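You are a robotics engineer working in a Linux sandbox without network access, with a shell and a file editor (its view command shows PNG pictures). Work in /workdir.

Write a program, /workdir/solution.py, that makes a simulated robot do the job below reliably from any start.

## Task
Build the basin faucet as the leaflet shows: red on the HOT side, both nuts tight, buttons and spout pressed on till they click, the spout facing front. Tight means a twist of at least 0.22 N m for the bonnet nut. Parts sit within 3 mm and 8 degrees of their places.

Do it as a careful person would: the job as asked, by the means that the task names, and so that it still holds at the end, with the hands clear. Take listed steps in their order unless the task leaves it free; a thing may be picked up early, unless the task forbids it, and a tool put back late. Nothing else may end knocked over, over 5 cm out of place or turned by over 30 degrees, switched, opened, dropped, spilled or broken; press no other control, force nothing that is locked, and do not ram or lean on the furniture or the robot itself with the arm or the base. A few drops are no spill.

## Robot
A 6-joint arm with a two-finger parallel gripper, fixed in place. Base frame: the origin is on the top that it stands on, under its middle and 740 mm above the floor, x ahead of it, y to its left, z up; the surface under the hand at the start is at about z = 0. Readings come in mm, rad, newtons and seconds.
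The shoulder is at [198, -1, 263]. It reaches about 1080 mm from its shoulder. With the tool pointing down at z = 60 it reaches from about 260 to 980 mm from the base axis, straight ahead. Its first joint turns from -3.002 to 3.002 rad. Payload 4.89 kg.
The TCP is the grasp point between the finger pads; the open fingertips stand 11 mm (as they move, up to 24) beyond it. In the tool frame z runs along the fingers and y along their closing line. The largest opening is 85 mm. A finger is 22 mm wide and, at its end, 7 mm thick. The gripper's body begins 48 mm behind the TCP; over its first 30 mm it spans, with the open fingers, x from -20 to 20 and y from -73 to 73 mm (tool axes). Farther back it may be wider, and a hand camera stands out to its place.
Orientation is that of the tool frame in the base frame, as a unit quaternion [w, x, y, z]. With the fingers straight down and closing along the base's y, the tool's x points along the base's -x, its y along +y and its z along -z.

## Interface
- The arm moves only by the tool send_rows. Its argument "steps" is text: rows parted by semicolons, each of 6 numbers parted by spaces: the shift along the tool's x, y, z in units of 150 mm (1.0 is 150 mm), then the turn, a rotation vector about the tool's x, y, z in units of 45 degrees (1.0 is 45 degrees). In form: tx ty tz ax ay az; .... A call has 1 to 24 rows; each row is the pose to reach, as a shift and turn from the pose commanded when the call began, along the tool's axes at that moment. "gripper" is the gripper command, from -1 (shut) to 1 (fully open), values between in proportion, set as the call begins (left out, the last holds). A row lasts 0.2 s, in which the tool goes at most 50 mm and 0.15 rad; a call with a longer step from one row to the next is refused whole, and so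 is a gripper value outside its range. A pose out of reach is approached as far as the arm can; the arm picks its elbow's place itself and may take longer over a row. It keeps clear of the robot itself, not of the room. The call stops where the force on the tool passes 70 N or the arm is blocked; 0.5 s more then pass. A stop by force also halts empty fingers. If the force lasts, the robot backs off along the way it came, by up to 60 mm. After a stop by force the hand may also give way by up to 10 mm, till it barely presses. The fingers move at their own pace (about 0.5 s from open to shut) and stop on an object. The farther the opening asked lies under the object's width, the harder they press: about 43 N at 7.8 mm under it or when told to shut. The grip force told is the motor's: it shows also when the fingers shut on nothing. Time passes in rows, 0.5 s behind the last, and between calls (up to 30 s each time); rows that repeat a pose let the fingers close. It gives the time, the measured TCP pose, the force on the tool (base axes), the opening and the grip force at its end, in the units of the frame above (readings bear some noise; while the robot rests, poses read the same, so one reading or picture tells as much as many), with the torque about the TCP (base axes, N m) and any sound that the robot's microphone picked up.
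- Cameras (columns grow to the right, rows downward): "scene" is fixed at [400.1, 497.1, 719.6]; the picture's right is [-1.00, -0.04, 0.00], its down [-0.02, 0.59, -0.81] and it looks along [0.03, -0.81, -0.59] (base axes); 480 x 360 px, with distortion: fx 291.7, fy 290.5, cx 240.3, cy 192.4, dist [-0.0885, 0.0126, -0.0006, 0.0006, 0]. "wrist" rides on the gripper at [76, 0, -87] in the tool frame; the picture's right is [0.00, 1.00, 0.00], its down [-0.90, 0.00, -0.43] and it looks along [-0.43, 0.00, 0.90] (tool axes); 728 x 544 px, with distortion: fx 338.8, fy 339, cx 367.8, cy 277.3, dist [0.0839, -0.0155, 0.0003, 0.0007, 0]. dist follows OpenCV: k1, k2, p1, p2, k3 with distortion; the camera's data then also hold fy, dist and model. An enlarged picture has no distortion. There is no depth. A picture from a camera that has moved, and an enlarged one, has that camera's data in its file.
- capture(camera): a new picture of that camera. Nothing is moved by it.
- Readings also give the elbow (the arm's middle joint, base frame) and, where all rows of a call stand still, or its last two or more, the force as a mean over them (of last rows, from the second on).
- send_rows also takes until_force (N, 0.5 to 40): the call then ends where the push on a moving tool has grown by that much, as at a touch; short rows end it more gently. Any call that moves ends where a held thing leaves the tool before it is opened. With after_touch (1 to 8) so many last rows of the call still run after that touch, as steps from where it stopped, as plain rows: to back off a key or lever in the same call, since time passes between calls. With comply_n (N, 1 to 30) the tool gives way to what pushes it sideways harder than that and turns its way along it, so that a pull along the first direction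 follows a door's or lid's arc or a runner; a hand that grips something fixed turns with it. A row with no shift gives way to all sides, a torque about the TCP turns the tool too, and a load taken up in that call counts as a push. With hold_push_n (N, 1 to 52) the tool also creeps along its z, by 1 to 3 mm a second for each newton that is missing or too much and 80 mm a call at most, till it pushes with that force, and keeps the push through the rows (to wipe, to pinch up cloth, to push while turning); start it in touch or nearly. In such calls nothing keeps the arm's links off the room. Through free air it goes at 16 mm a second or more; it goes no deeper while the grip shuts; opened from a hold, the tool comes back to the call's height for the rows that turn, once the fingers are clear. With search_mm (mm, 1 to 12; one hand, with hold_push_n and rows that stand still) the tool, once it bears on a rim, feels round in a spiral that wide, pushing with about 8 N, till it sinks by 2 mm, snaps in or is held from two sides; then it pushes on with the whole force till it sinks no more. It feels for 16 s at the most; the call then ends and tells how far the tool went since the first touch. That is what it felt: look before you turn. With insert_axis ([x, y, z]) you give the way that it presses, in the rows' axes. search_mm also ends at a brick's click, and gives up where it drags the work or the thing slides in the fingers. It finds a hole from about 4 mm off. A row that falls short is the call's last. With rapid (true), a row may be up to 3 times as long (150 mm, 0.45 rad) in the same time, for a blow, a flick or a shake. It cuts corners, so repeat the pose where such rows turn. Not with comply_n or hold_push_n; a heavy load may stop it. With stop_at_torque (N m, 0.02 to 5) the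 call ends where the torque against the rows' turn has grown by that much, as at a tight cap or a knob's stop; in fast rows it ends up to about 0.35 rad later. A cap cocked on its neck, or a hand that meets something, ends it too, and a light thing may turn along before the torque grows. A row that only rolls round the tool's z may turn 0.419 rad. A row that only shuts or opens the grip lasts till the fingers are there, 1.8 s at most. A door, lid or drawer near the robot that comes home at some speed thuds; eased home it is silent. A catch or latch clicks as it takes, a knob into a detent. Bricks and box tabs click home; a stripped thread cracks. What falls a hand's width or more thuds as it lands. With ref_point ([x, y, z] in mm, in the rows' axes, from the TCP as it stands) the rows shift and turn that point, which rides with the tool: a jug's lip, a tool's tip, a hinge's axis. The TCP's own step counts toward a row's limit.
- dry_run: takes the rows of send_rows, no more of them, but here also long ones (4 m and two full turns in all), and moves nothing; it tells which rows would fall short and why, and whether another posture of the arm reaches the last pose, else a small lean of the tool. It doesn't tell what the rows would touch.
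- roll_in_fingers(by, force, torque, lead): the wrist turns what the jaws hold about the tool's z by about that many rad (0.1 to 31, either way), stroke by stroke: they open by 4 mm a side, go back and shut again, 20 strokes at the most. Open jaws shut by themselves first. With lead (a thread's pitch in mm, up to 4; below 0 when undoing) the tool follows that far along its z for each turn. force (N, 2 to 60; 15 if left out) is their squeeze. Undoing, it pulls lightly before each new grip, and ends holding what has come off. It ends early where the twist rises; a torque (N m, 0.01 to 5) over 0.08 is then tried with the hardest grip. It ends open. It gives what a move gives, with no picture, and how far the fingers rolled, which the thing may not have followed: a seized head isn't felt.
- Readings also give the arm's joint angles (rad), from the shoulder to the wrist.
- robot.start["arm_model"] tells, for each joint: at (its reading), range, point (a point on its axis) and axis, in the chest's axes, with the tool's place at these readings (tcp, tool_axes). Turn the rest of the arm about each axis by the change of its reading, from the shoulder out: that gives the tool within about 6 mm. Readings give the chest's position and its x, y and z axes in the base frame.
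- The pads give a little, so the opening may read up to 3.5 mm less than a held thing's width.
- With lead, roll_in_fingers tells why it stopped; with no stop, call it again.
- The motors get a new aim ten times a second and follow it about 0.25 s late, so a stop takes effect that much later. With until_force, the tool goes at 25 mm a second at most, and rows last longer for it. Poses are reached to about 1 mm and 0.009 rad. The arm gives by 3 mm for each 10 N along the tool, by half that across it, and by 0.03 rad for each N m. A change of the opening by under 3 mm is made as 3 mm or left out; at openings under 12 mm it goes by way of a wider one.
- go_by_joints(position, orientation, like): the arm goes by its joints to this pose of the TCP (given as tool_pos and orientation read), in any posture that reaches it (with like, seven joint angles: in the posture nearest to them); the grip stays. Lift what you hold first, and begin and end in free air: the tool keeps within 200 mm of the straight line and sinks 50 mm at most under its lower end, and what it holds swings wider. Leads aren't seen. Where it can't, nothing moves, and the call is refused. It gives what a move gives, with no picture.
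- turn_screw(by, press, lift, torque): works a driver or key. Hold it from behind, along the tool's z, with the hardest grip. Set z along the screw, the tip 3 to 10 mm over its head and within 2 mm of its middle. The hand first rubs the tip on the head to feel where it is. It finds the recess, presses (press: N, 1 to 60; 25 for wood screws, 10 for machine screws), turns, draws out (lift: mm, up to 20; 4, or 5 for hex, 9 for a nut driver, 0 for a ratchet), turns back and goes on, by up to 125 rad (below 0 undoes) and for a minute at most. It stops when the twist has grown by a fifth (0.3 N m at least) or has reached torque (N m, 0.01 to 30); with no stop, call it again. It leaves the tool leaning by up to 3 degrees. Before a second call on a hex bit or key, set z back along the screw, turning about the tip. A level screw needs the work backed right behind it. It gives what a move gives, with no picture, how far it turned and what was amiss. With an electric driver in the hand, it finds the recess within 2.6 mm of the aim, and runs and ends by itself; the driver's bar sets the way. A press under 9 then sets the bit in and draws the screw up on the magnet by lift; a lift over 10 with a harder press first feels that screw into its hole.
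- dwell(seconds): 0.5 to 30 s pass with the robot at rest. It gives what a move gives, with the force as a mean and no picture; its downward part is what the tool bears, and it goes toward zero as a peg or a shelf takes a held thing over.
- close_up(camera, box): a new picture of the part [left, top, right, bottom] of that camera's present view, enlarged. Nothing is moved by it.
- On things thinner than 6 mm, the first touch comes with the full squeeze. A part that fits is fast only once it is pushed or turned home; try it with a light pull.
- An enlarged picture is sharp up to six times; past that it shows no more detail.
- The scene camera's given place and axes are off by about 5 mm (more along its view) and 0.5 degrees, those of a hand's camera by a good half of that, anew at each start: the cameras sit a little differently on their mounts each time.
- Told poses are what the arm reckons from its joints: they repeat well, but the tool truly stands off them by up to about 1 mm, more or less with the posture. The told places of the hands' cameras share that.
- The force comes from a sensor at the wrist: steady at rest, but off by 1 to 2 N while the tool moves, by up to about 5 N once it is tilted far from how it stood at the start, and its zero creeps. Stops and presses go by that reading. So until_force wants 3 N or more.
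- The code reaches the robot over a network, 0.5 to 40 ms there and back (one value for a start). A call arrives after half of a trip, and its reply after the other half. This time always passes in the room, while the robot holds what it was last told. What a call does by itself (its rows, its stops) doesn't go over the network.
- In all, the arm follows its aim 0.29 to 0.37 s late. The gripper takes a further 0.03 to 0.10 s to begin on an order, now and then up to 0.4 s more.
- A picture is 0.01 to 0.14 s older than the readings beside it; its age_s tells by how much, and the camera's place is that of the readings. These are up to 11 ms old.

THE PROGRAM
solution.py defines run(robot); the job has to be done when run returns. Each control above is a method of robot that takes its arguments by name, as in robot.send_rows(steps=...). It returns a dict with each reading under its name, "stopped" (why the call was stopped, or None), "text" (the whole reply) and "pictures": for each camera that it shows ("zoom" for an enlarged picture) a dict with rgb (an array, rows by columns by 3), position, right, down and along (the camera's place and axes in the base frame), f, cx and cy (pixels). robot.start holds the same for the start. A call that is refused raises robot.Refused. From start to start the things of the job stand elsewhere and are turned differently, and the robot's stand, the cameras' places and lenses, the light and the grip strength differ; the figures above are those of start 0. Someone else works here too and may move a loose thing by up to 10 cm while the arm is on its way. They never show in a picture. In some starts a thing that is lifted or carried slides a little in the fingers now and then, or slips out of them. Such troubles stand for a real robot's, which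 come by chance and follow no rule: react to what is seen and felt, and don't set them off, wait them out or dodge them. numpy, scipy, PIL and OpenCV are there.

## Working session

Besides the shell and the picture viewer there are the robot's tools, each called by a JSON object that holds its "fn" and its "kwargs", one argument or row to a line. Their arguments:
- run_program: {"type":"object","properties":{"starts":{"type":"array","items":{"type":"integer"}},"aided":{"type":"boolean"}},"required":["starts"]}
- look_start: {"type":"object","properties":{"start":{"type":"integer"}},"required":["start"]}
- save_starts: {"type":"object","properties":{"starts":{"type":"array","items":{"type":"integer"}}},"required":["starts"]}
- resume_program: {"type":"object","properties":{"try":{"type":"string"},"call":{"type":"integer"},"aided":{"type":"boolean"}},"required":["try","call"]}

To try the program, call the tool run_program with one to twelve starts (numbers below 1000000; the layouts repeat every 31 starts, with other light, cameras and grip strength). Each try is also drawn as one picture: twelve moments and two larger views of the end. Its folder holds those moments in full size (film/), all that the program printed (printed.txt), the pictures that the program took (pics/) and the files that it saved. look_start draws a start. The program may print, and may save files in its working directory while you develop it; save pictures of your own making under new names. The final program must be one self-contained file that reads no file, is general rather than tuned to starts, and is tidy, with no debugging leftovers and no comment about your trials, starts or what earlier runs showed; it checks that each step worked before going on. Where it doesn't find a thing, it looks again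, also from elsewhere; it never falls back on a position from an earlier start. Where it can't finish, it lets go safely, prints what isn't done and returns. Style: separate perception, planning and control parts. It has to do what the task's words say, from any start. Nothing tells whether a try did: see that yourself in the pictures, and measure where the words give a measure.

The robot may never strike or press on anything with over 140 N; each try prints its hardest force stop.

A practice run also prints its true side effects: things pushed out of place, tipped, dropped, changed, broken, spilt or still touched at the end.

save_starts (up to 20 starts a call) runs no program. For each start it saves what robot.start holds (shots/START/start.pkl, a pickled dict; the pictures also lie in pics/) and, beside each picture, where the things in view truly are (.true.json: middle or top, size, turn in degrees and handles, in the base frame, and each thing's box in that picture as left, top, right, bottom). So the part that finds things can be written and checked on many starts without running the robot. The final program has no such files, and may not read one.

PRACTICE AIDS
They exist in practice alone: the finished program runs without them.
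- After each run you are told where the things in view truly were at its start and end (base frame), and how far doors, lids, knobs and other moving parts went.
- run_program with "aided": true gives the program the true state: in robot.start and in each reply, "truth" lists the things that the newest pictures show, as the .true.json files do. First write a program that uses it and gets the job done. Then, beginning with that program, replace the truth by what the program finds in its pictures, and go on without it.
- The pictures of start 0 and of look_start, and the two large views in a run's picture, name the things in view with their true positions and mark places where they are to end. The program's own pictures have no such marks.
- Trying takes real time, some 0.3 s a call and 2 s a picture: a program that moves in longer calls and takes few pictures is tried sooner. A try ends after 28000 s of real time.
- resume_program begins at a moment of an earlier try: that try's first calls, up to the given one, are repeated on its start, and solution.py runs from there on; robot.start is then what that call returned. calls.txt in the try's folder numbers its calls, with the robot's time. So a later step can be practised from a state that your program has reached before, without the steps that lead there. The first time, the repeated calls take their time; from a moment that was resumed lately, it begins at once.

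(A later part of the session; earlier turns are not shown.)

{"fn": "run_program", "kwargs": {
  "starts": [7,27],
  "aided": true
}}

```text
start 7: the program ran to its end; ended at 324 s after 247 calls; force stops 0; side effects: none; picture: runs/026_start7/film.png
truly, at the start (base frame, mm): valve cartridge middle [813.0, -169.0, 37.0], turned -164.0 degrees; trim cover middle [518.0, -86.0, 17.0], turned 45.0 degrees; cross handle middle [253.0, -316.0, 9.0], turned -171.0 degrees; valve cartridge middle [835.0, -439.0, 37.0], turned -3.0 degrees; trim cover middle [343.0, -266.0, 17.0], turned 129.0 degrees; cross handle middle [278.0, -141.0, 9.0], turned -83.0 degrees; spout seal middle [881.0, 14.0, 5.0], turned 174.0 degrees; lift rod middle [725.0, -292.0, 63.0], turned 156.0 degrees; bonnet nut middle [689.0, -26.0, 7.0], turned -7.0 degrees; index button middle [420.0, -276.0, 8.0], turned 106.0 degrees; bonnet nut middle [731.0, -109.0, 7.0], turned -131.0 degrees; index button middle [478.0, -250.0, 8.0], turned -161.0 degrees; swan spout middle [659.0, -308.0, 98.0], turned -24.0 degrees; valve rack middle [749.0, -302.0, 22.0], turned 156.0 degrees; leaflet middle [526.0, -504.0, 133.0], turned 179.0 degrees
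truly, at the end (base frame, mm): valve cartridge middle [813.0, -169.0, 37.0], turned -164.0 degrees; trim cover middle [518.0, -86.0, 17.0], turned 45.0 degrees; cross handle middle [253.0, -316.0, 9.0], turned -171.0 degrees; valve cartridge middle [835.0, -439.0, 37.0], turned -3.0 degrees; trim cover middle [343.0, -266.0, 17.0], turned 129.0 degrees; cross handle middle [278.0, -141.0, 9.0], turned -83.0 degrees; spout seal middle [550.0, -154.0, 55.0], turned -162.0 degrees; lift rod middle [725.0, -292.0, 63.0], turned 156.0 degrees; bonnet nut middle [689.0, -26.0, 7.0], turned -7.0 degrees; index button middle [420.0, -276.0, 8.0], turned 106.0 degrees; bonnet nut middle [731.0, -109.0, 7.0], turned -131.0 degrees; index button middle [478.0, -250.0, 8.0], turned -161.0 degrees; swan spout middle [659.0, -308.0, 98.0], turned -24.0 degrees; valve rack middle [749.0, -302.0, 22.0], turned 156.0 degrees; leaflet middle [526.0, -504.0, 133.0], turned 179.0 degrees
(1.5, 0) ([68.0, 83.0], 12)
  rub 79.6 77.3 [-4.9  0.5 11. ] ([50.0, 59.0], 0)
(0, 1.3) ([68.0, 86.0], 16)
  rub 82.8 77.5 [-4.5  3.1 11.6] ([50.0, 59.0], 0)
(-1.5, 0) ([67.0, 88.0], 22)
  rub 84.7 77.3 [-1.9  1.5 10.2] ([50.0, 59.0], 0)
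(0, -1.3) ([50.0, 59.0], 0)
(1.3, 1.3) ([64.0, 91.0], 34)
  rub 86.9 77.6 [-4.1  0.3  8.7] ([50.0, 59.0], 0)
(-1.3, 1.3) ([68.0, 86.0], 15)
  rub 82.6 77.3 [-3.6  3.   8.8] ([50.0, 59.0], 0)
(2.2, 0) ([67.0, 88.0], 21)
  rub 84.5 77.4 [-3.   1.3 10.4] ([50.0, 59.0], 0)
(0, 2.2) ([64.0, 90.0], 34)
  rub 86.5 77.5 [-2.7  1.3 10.4] ([50.0, 59.0], 0)
(-1.3, -1.3) ([68.0, 82.0], 9)
  pushed ([50.0, 59.0], 0)
(3, 0) ([64.0, 91.0], 32)
  rub 86.7 77.4 [-4.2  0.5 11.2] ([50.0, 59.0], 0)

start 27: the program ran to its end; ended at 302 s after 228 calls; force stops 0; side effects: none; picture: runs/026_start27/film.png
truly, at the start (base frame, mm): valve cartridge middle [444.0, -232.0, 37.0], turned -74.0 degrees; trim cover middle [692.0, -96.0, 17.0], turned 175.0 degrees; cross handle middle [462.0, -337.0, 9.0], turned -103.0 degrees; valve cartridge middle [555.0, 48.0, 37.0], turned 129.0 degrees; trim cover middle [931.0, -243.0, 17.0], turned -25.0 degrees; cross handle middle [812.0, -186.0, 9.0], turned 47.0 degrees; spout seal middle [327.0, -214.0, 5.0], turned 174.0 degrees; lift rod middle [547.0, -44.0, 63.0], turned -36.0 degrees; bonnet nut middle [396.0, -117.0, 7.0], turned -21.0 degrees; index button middle [795.0, -426.0, 8.0], turned -11.0 degrees; bonnet nut middle [332.0, 13.0, 7.0], turned -71.0 degrees; index button middle [848.0, -385.0, 8.0], turned -176.0 degrees; swan spout middle [615.0, -41.0, 98.0], turned 144.0 degrees; valve rack middle [526.0, -29.0, 22.0], turned -36.0 degrees; leaflet middle [824.0, 27.0, 133.0], turned -41.0 degrees
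truly, at the end (base frame, mm): valve cartridge middle [444.0, -232.0, 37.0], turned -74.0 degrees; trim cover middle [692.0, -96.0, 17.0], turned 175.0 degrees; cross handle middle [462.0, -337.0, 9.0], turned -103.0 degrees; valve cartridge middle [555.0, 48.0, 37.0], turned 129.0 degrees; trim cover middle [931.0, -243.0, 17.0], turned -25.0 degrees; cross handle middle [812.0, -186.0, 9.0], turned 47.0 degrees; spout seal middle [569.0, -209.0, 55.0], turned -77.0 degrees; lift rod middle [547.0, -44.0, 63.0], turned -36.0 degrees; bonnet nut middle [396.0, -117.0, 7.0], turned -21.0 degrees; index button middle [795.0, -426.0, 8.0], turned -11.0 degrees; bonnet nut middle [332.0, 13.0, 7.0], turned -71.0 degrees; index button middle [848.0, -385.0, 8.0], turned -176.0 degrees; swan spout middle [615.0, -41.0, 98.0], turned 144.0 degrees; valve rack middle [526.0, -29.0, 22.0], turned -36.0 degrees; leaflet middle [824.0, 27.0, 133.0], turned -41.0 degrees
(1.5, 0) ([66.0, 89.0], 24)
  rub 84.7 77.2 [-1.9  2.2 10.3] ([50.0, 59.0], 0)
(0, 1.3) ([50.0, 59.0], 0)
(-1.5, 0) ([69.0, 85.0], 17)
  rub 83.1 77.0 [-2.1  1.6 10.8] ([50.0, 59.0], 0)
(0, -1.3) ([50.0, 59.0], 0)
(1.3, 1.3) ([68.0, 85.0], 14)
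  rub 82.2 77.1 [-4.7  3.1 11.5] ([50.0, 59.0], 0)
(-1.3, 1.3) ([50.0, 59.0], 0)
(2.2, 0) ([65.0, 90.0], 28)
  rub 85.9 77.3 [-2.3  2.1 10.3] ([50.0, 59.0], 0)
(0, 2.2) ([50.0, 59.0], 0)
(-1.3, -1.3) ([66.0, 89.0], 25)
  rub 85.5 77.2 [-1.7  1.8 10.8] ([50.0, 59.0], 0)
(3, 0) ([63.0, 91.0], 38)
  rub 86.8 77.3 [-6.6  1.2 11.6] ([50.0, 59.0], 0)
```

```bash
cd /workdir; wc -l src/*.py; cat src/00_head.py src/45_bench.py src/50_kinematics.py
```

```text
   104 src/00_head.py
   275 src/10_shapes.py
   148 src/20_view.py
   170 src/25_fit.py
   133 src/30_overhead.py
   186 src/40_parts.py
    89 src/45_bench.py
    98 src/50_kinematics.py
   315 src/55_planning.py
   142 src/70_arm.py
   414 src/80_skills.py
    20 src/90_run.py
  2094 total
"""Builds the basin faucet as its leaflet shows. Lengths are in mm, angles in rad, forces in N."""
from dataclasses import dataclass, replace
from functools import cache, cached_property
from itertools import product

import cv2
import numpy as np
from scipy.spatial import KDTree
from scipy.spatial.distance import cdist
from scipy.spatial.transform import Rotation

# =====================================================================================================================
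# Geometry: poses are 4 x 4 matrices
# =====================================================================================================================

X, Y, Z = np.eye(3)


def rigid(shift=(0, 0, 0), turn=(0, 0, 0)):
    """The pose made of a shift and a rotation vector."""
    pose = np.eye(4)
    pose[:3, :3] = cv2.Rodrigues(np.array(turn, float))[0]
    pose[:3, 3] = shift
    return pose


def frame(x_axis, z_axis, origin=(0, 0, 0)):
    """The pose with this z axis and an x axis as near as can be to the given one."""
    z = unit(z_axis)
    y = unit(np.cross(z, x_axis))
    pose = np.eye(4)
    pose[:3] = np.column_stack([np.cross(y, z), y, z, origin])
    return pose


def inverse(pose):
    back = np.eye(4)
    back[:3, :3] = pose[:3, :3].T
    back[:3, 3] = -pose[:3, :3].T @ pose[:3, 3]
    return back


def carry(pose, points):
    return np.asarray(points, float) @ pose[:3, :3].T + pose[:3, 3]


def shifted(pose, shift):
    """The pose moved along the axes of its parent frame."""
    moved = pose.copy()
    moved[:3, 3] += shift
    return moved


def turn_of(pose):
    return Rotation.from_matrix(pose[:3, :3]).as_rotvec()


def blend(start, end, share):
    """The pose at this share of the straight way from start to end."""
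    step = inverse(start) @ end
    return start @ rigid(share * step[:3, 3], share * turn_of(step))


def unit(vectors):
    vectors = np.asarray(vectors, float)
    return vectors / np.maximum(np.linalg.norm(vectors, axis=-1, keepdims=True), 1e-9)


def heading(vector):
    return np.arctan2(vector[1], vector[0])


def level(angle):
    return np.array([np.cos(angle), np.sin(angle), 0.0])


def wrap(angle, period=2 * np.pi):
    return (angle + period / 2) % period - period / 2


def angle_between(first, second):
    return float(np.arccos(np.clip(unit(first) @ unit(second), -1, 1)))


def gap(first, second):
    """Level distance between the origins of two poses."""
    return float(np.linalg.norm(first[:2, 3] - second[:2, 3]))


def separation(first, second):
    """How far two poses are apart, with a turn counted as its sweep at 100 mm."""
    step = inverse(first) @ second
    return float(np.linalg.norm(step[:3, 3]) + 100 * np.linalg.norm(cv2.Rodrigues(step[:3, :3])[0]))


def lattice(xs, ys, zs):
    return np.stack(np.meshgrid(xs, ys, zs, indexing="ij"), -1).reshape(-1, 3).astype(float)


def ramp(values, low, high):
    """0 at low, 1 at high, straight in between."""
    return np.clip((values - low) / (high - low), 0, 1)


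# =====================================================================================================================
# Perception: what stands where
# =====================================================================================================================

WOOD_BLOCK = ((-105, -50, 0), (105, 50, 28))
BODY_BLOCKS = (WOOD_BLOCK, ((-80, -27, 28), (80, 27, PLATE_TOP)), ((-126, -14, 0), (126, 14, 8)),
               ((-5, 13, PLATE_TOP), (5, 23, GUIDE_TOP)))
RACK_BLOCK = ((-105, -27.5, 0), (105, 27.5, RACK_TOP))
ROBOT_PLATE = ((-150, -217, 0), (153, 147, 94))
TABLE = np.array([(-640, -330, 0), (640, 455, 0)])  # in the body's frame; a wall rises from its back edge


def block_skin(block, spacing):
    """Points on the top and the sides of a block."""
    low, high = np.array(block, float)
    points = lattice(*(np.linspace(a, b, int((b - a) / spacing) + 2) for a, b in zip(low, high)))
    return points[(points[:, :2] == low[:2]).any(1) | (points == high).any(1)]


def leaflet_skin():
    face = on_leaflet(np.linspace(-LEAFLET_HALF, LEAFLET_HALF, 36), np.linspace(0, 1, 25))
    back = face * [1, 1 - LEAFLET_DEPTH / LEAFLET_LEAN, 1] + LEAFLET_DEPTH * Y
    return np.vstack([face, back])


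class Bench:
    """The large things, the loose parts and the parts that are built in."""

    def __init__(self, body):
        self.body, self.leaflet, self.rack = body, None, None
        self.loose, self.fitted = [], []

    def blocks(self):
        placed = [(self.body, block) for block in BODY_BLOCKS] + [(self.rack, RACK_BLOCK)]
        return [(pose, block) for pose, block in placed if pose is not None]

    def obstacles(self, without=None):
        """Points on everything that the hand must keep clear of, but for the table."""
        (left, _, _), (right, back, _) = TABLE
        clouds = [carry(pose, block_skin(block, 6)) for pose, block in self.blocks()]
        clouds += [carry(self.body, BODY.hull), block_skin(ROBOT_PLATE, 12),
                   carry(self.body, lattice(np.arange(left, right, 25), [back], np.arange(0, 700, 25)))]
        clouds += [part.hull for part in self.loose + self.fitted if part is not without]
        if self.leaflet is not None:
            clouds.append(carry(self.leaflet, leaflet_skin()))
        return np.vstack(clouds)

    def on_table(self, point):
        local = carry(inverse(self.body), point)[:2]
        return bool((local > TABLE[0, :2]).all() and (local < TABLE[1, :2]).all())

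    def blank_out(self, view):
        """Marks all that is neither table nor a small loose part as not showing the work."""
        for pose, block in self.blocks() + [(np.eye(4), ROBOT_PLATE)]:
            view.cover(carry(pose, block_skin(block, 30)), 1)
        for part in self.fitted + [part for part in self.loose if part.kind in RACKED]:
            view.speckle(part.hull, 4)
        view.speckle(carry(self.body, BODY.hull), 4)
        if self.leaflet is not None:
            view.cover(carry(self.leaflet, leaflet_skin()), 4)

    def update(self, view, middle, radius):
        """Takes in what a view shows of the small parts on the table round a place."""
        def inside(point):
            return (self.on_table(point) and np.linalg.norm((point - middle)[:2]) < radius
                    and angle_between(view.eye - point, Z) < 0.95)

        view = view.copy()
        self.blank_out(view)
        for part in self.loose:
            part.score *= 0.9
        self.loose = distinct([part for part in self.loose if not has_gone(view, part)] + parts_in(view, inside))

    def update_rack(self, views, middle, radius):
        """Finds the rack, and the spout and the rod as far as they are still to be fitted."""
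        rack = find_rack(views, middle, radius, self.body)
        if rack is not None:
            self.rack = rack
            wanted = [kind for kind in RACKED if all(part.kind != kind for part in self.fitted)]
            self.loose = [part for part in self.loose if part.kind not in RACKED]
            self.loose += [part_on_rack(views, kind, rack) for kind in wanted]

    def candidates(self, kind):
        return sorted((part for part in self.loose if part.kind == kind), key=lambda part: -part.score)

    def forget(self, part):
        self.loose = [other for other in self.loose if other is not part]


# =====================================================================================================================
# Planning: what the arm can reach
# =====================================================================================================================


class Kinematics:
    """Closed-form inverse kinematics of the arm in its elbow-up posture."""

    def __init__(self, start):
        model = start["arm_model"]
        points = np.array(model["point"]) + start["chest position"]
        side = np.array(model["axis"][1])
        outward = -np.array(model["axis"][5])
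        in_plane = points - np.outer(points @ side, side)
        self.shoulder = points[0]
        self.upper_arm = np.linalg.norm(in_plane[3] - in_plane[1])
        self.forearm = np.linalg.norm(in_plane[4] - in_plane[3])
        self.aside = (points[6] - points[0]) @ side
        self.wrist = (points[6] - points[5]) @ outward
        self.tool = np.linalg.norm(np.array(model["tcp"]) + start["chest position"] - points[5] - self.wrist * outward)
        self.most_roll = model["range"][6][1] - 0.08

    def _axes(self, position, z_axis):
        """The wrist's middle, the arm's heading, its sideways axis and the axis of its fifth joint."""
        middle = position - self.tool * z_axis
        out = middle - self.shoulder
        bearing = heading(out) - np.arcsin(min(1.0, self.aside / max(np.hypot(*out[:2]), 1.0)))
        side = level(bearing + np.pi / 2)
        return middle, level(bearing), side, unit(np.cross(z_axis, side))

    def roll(self, tool):
        """The last joint's angle at this pose."""
        fifth = self._axes(tool[:3, 3], tool[:3, 2])[3]
        return float(np.arctan2(fifth @ tool[:3, 1], -fifth @ tool[:3, 0]))

    def pose(self, position, z_axis, roll):
        position, z_axis = np.asarray(position, float), unit(z_axis)
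        return frame(-self._axes(position, z_axis)[3], z_axis, position) @ rigid(turn=roll * Z)

    def links(self, tool):
        """The elbow, the forearm's end and the wrist's two joints, and the span from the shoulder to the wrist."""
        middle, ahead, side, fifth = self._axes(tool[:3, 3], tool[:3, 2])
        joint = middle - self.wrist * fifth
        out, up = (joint - self.shoulder) @ ahead, joint[2] - self.shoulder[2]
        span = np.hypot(out, up)
        bend = np.arccos(np.clip((span ** 2 + self.upper_arm ** 2 - self.forearm ** 2) / (2 * span * self.upper_arm), -1, 1))
        lean = np.arctan2(out, up) - bend
        elbow = self.shoulder + self.upper_arm * (np.sin(lean) * ahead + np.cos(lean) * Z)
        return np.array([elbow, joint - self.aside * side, joint, middle]), span

    def spare(self, tool):
        """How far the arm could still fold up and how far it could still stretch."""
        points, span = self.links(tool)
        return min(span - 155, np.hypot(*(points[3] - self.shoulder)[:2]) - 222), self.upper_arm + self.forearm - 10 - span

    def reaches(self, tool):
        side = self._axes(tool[:3, 3], tool[:3, 2])[2]
        return min(self.spare(tool)) > 0 and abs(side @ tool[:3, 2]) < 0.93 and abs(self.roll(tool)) < self.most_roll

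    def within_reach(self, tool):
        """The nearest pose on the same bearing that the arm reaches."""
        out = unit((tool[:3, 3] - self.shoulder) * [1, 1, 0])
        for _ in range(100):
            fold, stretch = self.spare(tool)
            if min(fold, stretch) > 2:
                break
            tool = shifted(tool, (6 if fold < stretch else -6) * out)
        return self.pose(tool[:3, 3], tool[:3, 2], np.clip(self.roll(tool), 0.01 - self.most_roll, self.most_roll - 0.01))

    def sweep(self, start, end, step=40.0, turn=0.12):
        """Poses from start to end that go round the arm's own column and keep the last joint in its range."""
        first, last = ((pose[:3, 3] - self.shoulder) for pose in (start, end))
        swing = wrap(heading(last) - heading(first))
        rolls = self.roll(start), self.roll(end)
        fine = []
        for share in np.linspace(0, 1, 61):
            radius = (1 - share) * np.hypot(*first[:2]) + share * np.hypot(*last[:2])
            height = (1 - share) * first[2] + share * last[2]
            fine.append(self.pose(self.shoulder + radius * level(heading(first) + share * swing) + height * Z,
                                  (1 - share) * start[:3, 2] + share * end[:3, 2], (1 - share) * rolls[0] + share * rolls[1]))
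        return paced(fine, step, turn)


def paced(poses, step, turn):
    """Evenly spaced poses along a way, without its first one, each at most one step and one turn from the last."""
    strides = [max(np.linalg.norm(b[:3, 3] - a[:3, 3]) / step, np.linalg.norm(turn_of(inverse(a) @ b)) / turn, 1e-9)
               for a, b in zip(poses, poses[1:])]
    run = np.r_[0, np.cumsum(strides)]
    stops = np.interp(np.linspace(0, run[-1], int(np.ceil(run[-1])) + 1)[1:], run, np.arange(len(poses)))
    legs = np.minimum(stops.astype(int), len(poses) - 2)
    return [blend(poses[leg], poses[leg + 1], stop - leg) for leg, stop in zip(legs, stops)]


def pointing_down(position, facing):
    """The tool pose with the fingers straight down and the hand camera looking along this heading."""
    return frame(-level(facing), -Z, position)
```

```bash
cd /workdir; cat src/55_planning.py
```

```text
# =====================================================================================================================
# Planning: keeping clear of things
# =====================================================================================================================

FINGER_ROOM, HAND_ROOM, LINK_ROOM, LINK_RADIUS = 8.0, 20.0, 40.0, 62.0
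TOO_CROWDED = 50.0


class Space:
    """Tells how near the hand, its load and the arm's last links come to the obstacles and the table."""

    def __init__(self, points, kinematics):
        self.points, self.kinematics = points, kinematics
        self.high, self.nearby = KDTree(points[points[:, 2] > 80]), {}

    def points_near(self, point):
        cell = tuple((point / 40).round() * 40)
        if cell not in self.nearby:
            self.nearby[cell] = self.points[np.linalg.norm(self.points - cell, axis=1) < 230]
        return self.nearby[cell]

    def room(self, tool, opening, load=None):
        """For each piece, its distance from the nearest thing as a share of the distance that it should keep."""
        boxes = hand_boxes(opening)
        wanted = np.where(np.arange(len(boxes)) < FINGER_BOXES, FINGER_ROOM, HAND_ROOM)
        if load is not None:
            boxes, wanted = np.concatenate([boxes, [[load.hull.min(0), load.hull.max(0)]]]), np.r_[wanted, FINGER_ROOM]
        x, y, z = carry(inverse(tool), self.points_near(carry(tool, -30 * Z))).T.copy()
        apart = []
        for (low, high), far in zip(boxes, 1.5 * wanted):
            near = np.flatnonzero((z > low[2] - far) & (z < high[2] + far) & (y > low[1] - far) & (y < high[1] + far))
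            outside = np.array([np.maximum(a - along[near], along[near] - b) for along, a, b in zip((x, y, z), low, high)])
            apart.append((np.linalg.norm(np.maximum(outside, 0), axis=0) + np.minimum(outside.max(0), 0)).min(initial=far)
                         if len(near) else far)
        lowest = tool[2, 3] + (boxes * tool[2, :3]).min(1).sum(1)
        links = self.kinematics.links(tool)[0]
        along = np.linspace(links, [*links[1:], carry(tool, -170 * Z)], 6).reshape(-1, 3)
        arm = min(self.high.query(along, distance_upper_bound=130)[0].min(), along[:, 2].min()) - LINK_RADIUS
        return np.r_[np.minimum(apart, lowest) / wanted, arm / LINK_ROOM]

    def crowding(self, tools, opening):
        """A cost that is nil in the open and TOO_CROWDED or more where the hand touches or the arm can't reach."""
        if not all(self.kinematics.reaches(tool) for tool in tools):
            return np.inf
        room = np.min([self.room(tool, opening) for tool in tools], 0)
        return float((np.clip(1 - room, 0, None) ** 2).sum() + TOO_CROWDED * (room.min() < 0.1))

    def hidden(self, part, eye):
        """The share of a part that other things hide from the eye."""
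        points = part.hull[::max(1, len(part.hull) // 40)]
        others = self.points[np.linalg.norm(np.cross(self.points - eye, unit(part.middle - eye)), axis=1) < part.shape.radius + 5]
        along = (others - eye) @ unit(points - eye).T
        aside = ((others - eye) ** 2).sum(1)[:, None] - along ** 2
        return float(((aside < 3.5 ** 2) & (along > 0) & (along < np.linalg.norm(points - eye, axis=1) - 8)).any(0).mean())

    def route(self, start, end, opening, load=None):
        """Poses from start to end: up, across at the lowest height that keeps well clear, and down."""
        kinematics, options = self.kinematics, []
        if gap(start, end) < 12 and np.linalg.norm(turn_of(inverse(start) @ end)) < 0.12:
            return paced([start, end], 35, 0.12)
        for height in max(start[2, 3], end[2, 3]) + np.arange(0, 351, 25):
            first, last = (kinematics.within_reach(shifted(pose, (height - pose[2, 3]) * Z)) for pose in (start, end))
            across = [first] + kinematics.sweep(first, last, 20, 0.15)
            room = min(self.room(tool, opening, load).min() for tool in across)
            options.append((room - height / 1e3, [start] + across + [end]))
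            if room > 1.2:
                break
        start, *across, end = max(options, key=lambda option: option[0])[1]
        legs = [start, across[0]], across, [across[-1], end]
        return [pose for leg in legs for pose in paced(leg, 40 if load is None else 30, 0.13)]


# =====================================================================================================================
# Planning: where the parts belong and how they are taken and set down
# =====================================================================================================================

ANY_SPIN = tuple(np.radians(np.arange(0, 360, 15)))
QUARTERS = tuple(np.radians([0, 90, 180, 270]))
TILTS = np.radians([0, 12, 24, 36, 45, 54, 72, 90, 108, 126, 135, 144, 162, 180])
TILT_COST = 8.0
STEEP = 0.55  # the least downward share of the tool's axis
UPSIDE_DOWN = rigid(turn=np.pi * Y)


@dataclass(frozen=True)
class Seat:
    """A part's place in the body's frame, the turns that it may have there, the height that it is lowered from, how
    far above its place the fingers let go of it, and how far its play lets it lean."""
    name: str
    kind: str
    at: tuple
    spins: tuple = ANY_SPIN
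    hover: float = 127.0
    rest: float = 0.0
    play: float = 0.0

    def poses(self, body, rise=0.0):
        return [body @ rigid(self.at + rise * Z, spin * Z) for spin in self.spins]

    def stances(self, body):
        """The ways in which the part may stand there."""
        pose = self.poses(body)[0]
        return [pose] + [pose @ rigid(turn=self.play * level(way)) for way in ANY_SPIN[::2] if self.play]


def on_both_sides(kind, height, **details):
    return [Seat(f"{kind.format(colour)} on the {side} side", kind.format(colour), (BOSS_X[colour], 0, height), **details)
            for colour, side in (("red", "HOT"), ("blue", "COLD"))]


LEAFLET_STEPS = (
    *on_both_sides("{} cartridge", 38, hover=82),
    *on_both_sides("nut", 57, rest=THREAD_LENGTH),
    *on_both_sides("cover", 50),
    *on_both_sides("handle", 84, spins=QUARTERS),
    *on_both_sides("{} button", 102, rest=1.5),
    Seat("spout seal", "seal", (*SPIGOT_AT, 50), rest=5),
    Seat("spout", "spout", (*SPIGOT_AT, 59), spins=(-np.pi / 2,)),
    Seat("lift rod", "rod", (*GUIDE_AT, 28), play=0.07),
)


@dataclass(frozen=True)
class Band:
    """Where the pads can take a part: the spot between them, the width there, and how far the tips reach past it."""
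    spot: tuple
    width: float
    depth: float
    spins: tuple = ANY_SPIN
    drawback: float = 0.0


CARTRIDGE_BANDS = (Band((0, 0, 38), 17, 7), Band((0, 0, 62), 8, 9, drawback=3), Band((0, 0, 15), 18, 6, drawback=3))
BANDS = {
    "red cartridge": CARTRIDGE_BANDS,
    "blue cartridge": CARTRIDGE_BANDS,
    "nut": (Band((0, 0, 7), 36, 5),),
    "cover": (Band((0, 0, 13), 45, 9),),
    "handle": (Band((0, 0, 9.5), 37, 6.5, tuple(np.add(QUARTERS, np.pi / 4))),
               Band((0, 0, 9.5), 57, 6.5, QUARTERS, 3)),
    "red button": (Band((0, 0, 7), 18, 4),),
    "blue button": (Band((0, 0, 7), 18, 4),),
    "seal": (Band((0, 0, 5), 25, 2.8),),
    "spout": (Band((3, 0, 100), 16, 6.5, (0.0,)), Band((3, 0, 100), 16, 6.5, (np.pi,), 2),
              Band((0, 0, 80), 16, 6, (np.pi / 2, -np.pi / 2), 4)),
    "rod": (Band((0, 0, 109), 13, 14),),
}


@dataclass
class Grasp:
    """A part as it sits in the tool's frame, its width there, whether it can be fitted from this grasp, and the
    opening with which the hand comes for it."""
    load: Part
    width: float
    cost: float
    can_fit: bool
    opening: float = MOST_OPENING

    def tool_for(self, pose):
        return pose @ inverse(self.load.pose)


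@dataclass
class Placing:
    """Where a held part is to go, and the opening that lets go of it there."""
    pose: np.ndarray
    cost: float
    opening: float
    on_seat: bool = True


def width_between_pads(load, tip):
    x, y, z = load.hull.T
    return 2 * np.abs(y[(np.abs(x) < 11) & (z < tip) & (z > tip - 37)]).max(initial=0)


def grasps_of(part, tilt):
    """The grasps that lean so far from the part's axis, with level fingertips that stay above the ground."""
    ground = part.hull[:, 2].min()
    for band in BANDS[part.kind]:
        tip = fingertip(band.width)
        for spin, lean, aside in product(band.spins, {tilt, -tilt}, (0, 6, -6) if tilt else (0,)):
            pose = rigid(band.spot, spin * Z) @ rigid(turn=lean * Y) @ UPSIDE_DOWN
            rise_x, rise_y, rise_z, height = (part.pose @ pose)[2]
            if rise_z < -STEEP and abs(rise_y) < 0.2:
                spare = height - ground - 1.8 + aside * rise_x - 11 * abs(rise_x) - (band.width / 2 + 7) * abs(rise_y)
                depth = min(band.depth, spare / -rise_z)
                load = Part(part.kind, inverse(pose @ rigid((aside, 0, depth - tip))))
                if depth > 1 and abs(width_between_pads(load, tip) - band.width) < 2.5:
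                    cost = band.drawback + TILT_COST * tilt + 2 * (1 - depth / band.depth) + abs(aside) / 12
                    yield Grasp(load, band.width, cost, part.kind in RACKED or tilt == band.drawback == 0)


def standoff(tool, part, room=25.0):
    """The tool drawn back along its axis till the fingertips are so far clear of the part."""
    return tool @ rigid((0, 0, min(0.0, carry(inverse(tool), part.hull)[:, 2].min() - fingertip(10) - room)))


class Planner:
    """Chooses grasps and places among the things on the bench."""

    def __init__(self, bench, kinematics, tool, without=None):
        self.bench, self.kinematics, self.roll = bench, kinematics, kinematics.roll(tool)
        self.space = Space(bench.obstacles(without), kinematics)

    def awkwardness(self, tool, opening):
        return self.space.crowding([tool], opening) + 0.1 * abs(self.kinematics.roll(tool) - self.roll)

    def access(self, tool, part, width):
        """The cost of bringing the open hand round a part or away from it, and the best opening for that."""
        outer = standoff(tool, part)
        way = [blend(tool, outer, share) for share in (0, 0.33, 0.67, 1)]
        own = Space(part.hull, self.kinematics)
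        cost, opening = min(((self.space.crowding(way, width + 2 * margin) + 2 * (1 - margin / 9) ** 2, width + 2 * margin)
                             for margin in (9, 6, 4, 2.5)
                             if all(own.room(pose, width + 2 * margin).min() > 0.1 for pose in way)), default=(np.inf, 0))
        if cost < TOO_CROWDED:
            above = [self.kinematics.within_reach(shifted(pose, height * Z))
                     for pose in (tool, outer) for height in (30, 60, 100, 150)]
            cost += self.space.crowding(above, opening)
        return cost, opening

    def best_of(self, grasp, targets):
        tools = [(grasp.tool_for(target), target) for target in targets]
        options = [(self.awkwardness(tool, grasp.width), tool, target) for tool, target in tools if tool[2, 2] < -STEEP]
        placings = []
        for cost, tool, target in sorted(options, key=lambda option: option[0])[:6]:
            if cost < TOO_CROWDED:
                more, opening = self.access(tool, Part(grasp.load.kind, target), grasp.width)
                placings.append(Placing(target, cost + more, opening))
        return min((placing for placing in placings if placing.cost < TOO_CROWDED), key=by_cost, default=None)

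    def free_spot(self, near):
        spots = carry(self.bench.body, lattice(np.arange(-400, 401, 40), np.arange(-240, 161, 40), [0]))
        free = np.minimum(cdist(spots[:, :2], self.space.points[::3, :2]).min(1), 130)
        out = np.linalg.norm((spots - self.kinematics.shoulder)[:, :2], axis=1)
        return spots[np.argmax(4 * free - np.linalg.norm(spots - near, axis=1) - 5 * np.maximum(np.abs(out - 540) - 110, 0))]

    def on_table(self, grasp, near):
        """Where a held part can be set down to be taken anew, as nearly upright as the grasp allows."""
        spot, load = self.free_spot(near), grasp.load
        tips = carry(inverse(load.pose), np.vstack([box_corners(box) for box in hand_boxes(grasp.width)[:2]]))
        closing = unit(load.pose[1, :3] * [1, 1, 0])
        for leans in [(0,), (np.pi / 2, -np.pi / 2), (np.pi,)][load.kind in RACKED:]:
            targets = []
            for lean in leans:
                pose = rigid(turn=lean * closing)
                lift = max(-carry(pose, load.shape.hull)[:, 2].min(), 1.8 - carry(pose, tips)[:, 2].min())
                targets += [rigid(spot + lift * Z, spin * Z) @ pose for spin in ANY_SPIN]
            placing = self.best_of(grasp, targets)
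            if placing is not None:
                return replace(placing, cost=placing.cost + 10 + 10 * leans[0], on_seat=False)
        return None

    def placing(self, grasp, seat, near):
        return grasp.can_fit and self.best_of(grasp, seat.poses(self.bench.body, seat.rest)) or self.on_table(grasp, near)

    def viewpoints(self, part, clearance):
        """Poses from which the hand camera sees a part from different sides, with the tool so high over its top."""
        point, height = part.middle, part.hull[:, 2].max() + clearance - part.middle[2]
        wanted = [self.kinematics.pose(point + height * Z, -Z, roll) for roll in (self.roll, *np.arange(-2.8, 2.81, 0.4))]
        options = []
        for tool in map(self.kinematics.within_reach, wanted):
            eye = carry(tool, CAMERA_AT)
            aslant = angle_between(point - eye, carry(tool, 70 * Z) - eye)
            options.append((self.awkwardness(tool, 60) + 5 * self.space.hidden(part, eye) + 5 * max(0, aslant - 0.4), tool))
        chosen = []
        for cost, tool in sorted(options, key=lambda option: option[0]):
            if not chosen or cost < TOO_CROWDED and all(angle_between(tool[:3, 0], other[:3, 0]) > 0.9 for other in chosen):
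                chosen.append(tool)
        return chosen

    def upright_at(self, position, opening):
        """The handiest pose that points straight down at a place."""
        tools = [self.kinematics.pose(position, -Z, roll) for roll in (self.roll, *np.arange(-2.8, 2.81, 0.2))]
        return min(tools, key=lambda tool: self.awkwardness(tool, opening))

    def ways_to_take(self, part, tilt):
        options = [replace(grasp, cost=grasp.cost + self.awkwardness(grasp.tool_for(part.pose), grasp.width + 8))
                   for grasp in grasps_of(part, tilt)]
        usable = []
        for grasp in sorted((grasp for grasp in options if grasp.cost < 2 * TOO_CROWDED), key=by_cost)[:10]:
            tool = grasp.tool_for(part.pose)
            cost, opening = self.access(tool, part, grasp.width)
            cost += 3 * self.space.hidden(part, carry(standoff(tool, part), CAMERA_AT))
            if cost < TOO_CROWDED:
                usable.append(replace(grasp, cost=grasp.cost + cost, opening=opening))
        return sorted(usable, key=by_cost)

    def grasps(self, part, seat):
        """The grasps by which a part can be brought to its seat, or else to the table; the best first."""
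        plans = []
        for tilt in TILTS:
            if any(plan.cost < TILT_COST * tilt + 5 for plan in plans):
                break
            for grasp in self.ways_to_take(part, tilt)[:3]:
                placing = self.placing(grasp, seat, part.middle)
                if placing is not None:
                    plans.append(replace(grasp, cost=grasp.cost + placing.cost))
        return sorted(plans, key=by_cost)

    def wrench_arc(self, position, opening):
        """The last joint's angles between which the hand can swing freely while pointing down at a place."""
        rolls = np.arange(-2.8, 2.81, 0.1)
        costs = np.array([self.space.crowding([self.kinematics.pose(position, -Z, roll)], opening) for roll in rolls])
        arcs = [(costs[first:first + length + 1].max() - 0.25 * length, rolls[first], rolls[first + length])
                for length in range(5, 26) for first in range(len(rolls) - length)]
        return min(arcs)[1:]


def by_cost(option):
    return option.cost
```

```bash
cd /workdir; cat src/70_arm.py src/90_run.py
```

```text
# =====================================================================================================================
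# Control: the arm, the gripper and the hand camera
# =====================================================================================================================

AIM_STEP, AIM_TURN = 1.0, 0.009
USUAL_TABLE_COLOUR = np.array([-0.13, -0.26, 4.9])


class Arm:
    """Moves the tool and keeps the latest readings. Rows count from the commanded pose, which the arm follows in
    steps of a millimetre and half a degree, so that pose is tracked beside the measured one."""

    def __init__(self, robot):
        self.robot = robot
        self.kinematics = Kinematics(robot.start)
        self.offset, self.sounds = np.zeros(3), []
        self.note(robot.start)
        self.aim = self.pose

    def note(self, reply):
        w, x, y, z = reply["orientation"]
        self.pose = rigid(reply["tool_pos"] + self.offset, Rotation.from_quat([x, y, z, w]).as_rotvec())
        self.opening, self.stopped = reply["width"], reply["stopped"]
        self.force, self.moment = np.array(reply["wrist_force"]), np.array(reply["moment"])
        self.listen(reply)

    def listen(self, reply):
        self.sounds += [line for line in reply["text"].splitlines() if line.startswith("heard")]

    def heard(self, *words):
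        return any(word in sound for word in words for sound in self.sounds)

    def adopt_offset(self, offset):
        self.offset, self.pose, self.aim = offset, shifted(self.pose, offset), shifted(self.aim, offset)

    def as_text(self, poses):
        rows, turn = [], np.zeros(3)
        for step in (inverse(self.aim) @ pose for pose in poses):
            turn = min((turn_of(step) + laps * 2 * np.pi * unit(turn_of(step)) for laps in (0, -1, 1)),
                       key=lambda option: np.linalg.norm(option - turn))
            rows.append(" ".join(f"{value:.6f}" for value in (*step[:3, 3] / 150, *turn / (np.pi / 4))))
        return "; ".join(rows)

    def rows(self, poses, opening=None, **options):
        """One call through these poses."""
        if opening is not None:
            options["gripper"] = float(np.clip(2 * opening / MOST_OPENING - 1, -1, 1))
        reply = self.robot.send_rows(steps=self.as_text(poses), **options)
        self.note(reply)
        if "on the row's line" in reply["text"]:
            self.aim = min(paced([self.aim, *poses], 0.2, 0.002), key=lambda pose: separation(pose, self.pose))
        elif self.stopped or "hold_push_n" in options:
            self.aim = self.pose
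        else:
            self.aim = poses[-1]
        if np.linalg.norm(self.force) < 4:
            self.stopped = self.stopped or ("fell short" if separation(self.aim, self.pose) > 8 else None)
            self.correct_aim()

    def correct_aim(self):
        shift, turn = self.pose[:3, 3] - self.aim[:3, 3], turn_of(self.pose @ inverse(self.aim))
        shift, turn = (off - np.clip(off, -most, most) for off, most in ((shift, 0.7 * AIM_STEP), (turn, 0.7 * AIM_TURN)))
        self.aim = rigid(self.aim[:3, 3] + shift, turn) @ shifted(self.aim, -self.aim[:3, 3])

    def follow(self, poses, opening=None, **options):
        """Goes through the poses and comes to rest; tells whether nothing stopped it."""
        poses = [*poses, poses[-1]]
        for first in range(0, len(poses), 24):
            self.rows(poses[first:first + 24], opening, **options)
            if self.stopped:
                return False
        return True

    def line(self, end, step=35.0, **options):
        return self.follow(paced([self.aim, end], step, 0.12), **options)

    def shift(self, by, step=35.0, **options):
        return self.line(shifted(self.aim, by), step, **options)

    def roll(self, by, step=0.35, **options):
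        angles = np.linspace(0, by, 1 + max(1, int(np.ceil(abs(by) / step))))[1:]
        return self.follow([self.aim @ rigid(turn=angle * Z) for angle in angles], **options)

    def grip(self, opening):
        self.rows([self.aim], opening)
        return self.opening

    def pinch(self, opening):
        """Closes on something soft to about this opening, which the fingers only hit from near by."""
        asked = opening
        for _ in range(4):
            self.grip(opening + 6)
            miss = self.grip(asked) - opening
            if abs(miss) < 0.7:
                break
            asked -= 0.7 * np.clip(miss, -1.5, 1.5)
        return self.opening

    def can_follow(self, poses):
        chosen = np.unique(np.linspace(0, len(poses) - 1, 24).round().astype(int))
        return not self.robot.dry_run(steps=self.as_text([poses[index] for index in chosen])).get("would fall short")


class Camera:
    """Takes pictures with the hand camera, corrected for the way it truly sits on its mount."""

    def __init__(self, robot, arm):
        self.robot, self.arm, self.mount = robot, arm, np.eye(4)
        self.scene, self.lens = (View.of(robot.start["pictures"][name]) for name in ("scene", "wrist"))
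        self.scene.learn_table_colour(USUAL_TABLE_COLOUR)
        self.table_colour = self.scene.table_colour
        self.on_tool = inverse(arm.pose) @ self.lens.pose

    def _view(self, reply, name):
        self.arm.listen(reply)
        view = View.of(reply["pictures"][name])
        view.pose = view.pose @ self.mount
        view.learn_table_colour(self.table_colour)
        return view

    def wide(self):
        view = self._view(self.robot.capture(camera="wrist"), "wrist")
        self.table_colour = view.table_colour
        self.mask_fingers(view, 2)
        return view

    def zoom(self, point, radius):
        """A close view of so many mm round a point."""
        lens = replace(self.lens, pose=self.arm.pose @ self.on_tool)
        size = np.array(lens.rgb.shape[1::-1])
        half = np.minimum(max(1.1 * radius * lens.scale_at(point), 45) * size / size[1], size / 2)
        middle = np.clip(lens.project(point), half, size - half)
        box = [float(edge) for edge in (*(middle - half), *(middle + half))]
        view = self._view(self.robot.close_up(camera="wrist", box=box), "zoom")
        self.mask_fingers(view, 0.5)
        return view

    def mask_fingers(self, view, margin):
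        for box in hand_boxes(round(self.arm.opening))[:FINGER_BOXES]:
            view.cover(carry(self.arm.pose, box_corners(box)), margin)


# =====================================================================================================================
# The job
# =====================================================================================================================


def run(robot):
    worker, to_do = Worker(robot), list(LEAFLET_STEPS)
    try:
        worker.find_bench()
        worker.survey()
        while to_do:
            worker.build_in(to_do[0])
            to_do.pop(0)
    except (Setback, robot.Refused) as trouble:
        print(f"Giving up: {trouble}.")
    try:
        worker.let_go()
    except (Setback, robot.Refused) as trouble:
        print(f"The hand couldn't be taken clear: {trouble}.")
    print("Not done: " + ", ".join(seat.name for seat in to_do) + "." if to_do else "The faucet is built.")
```

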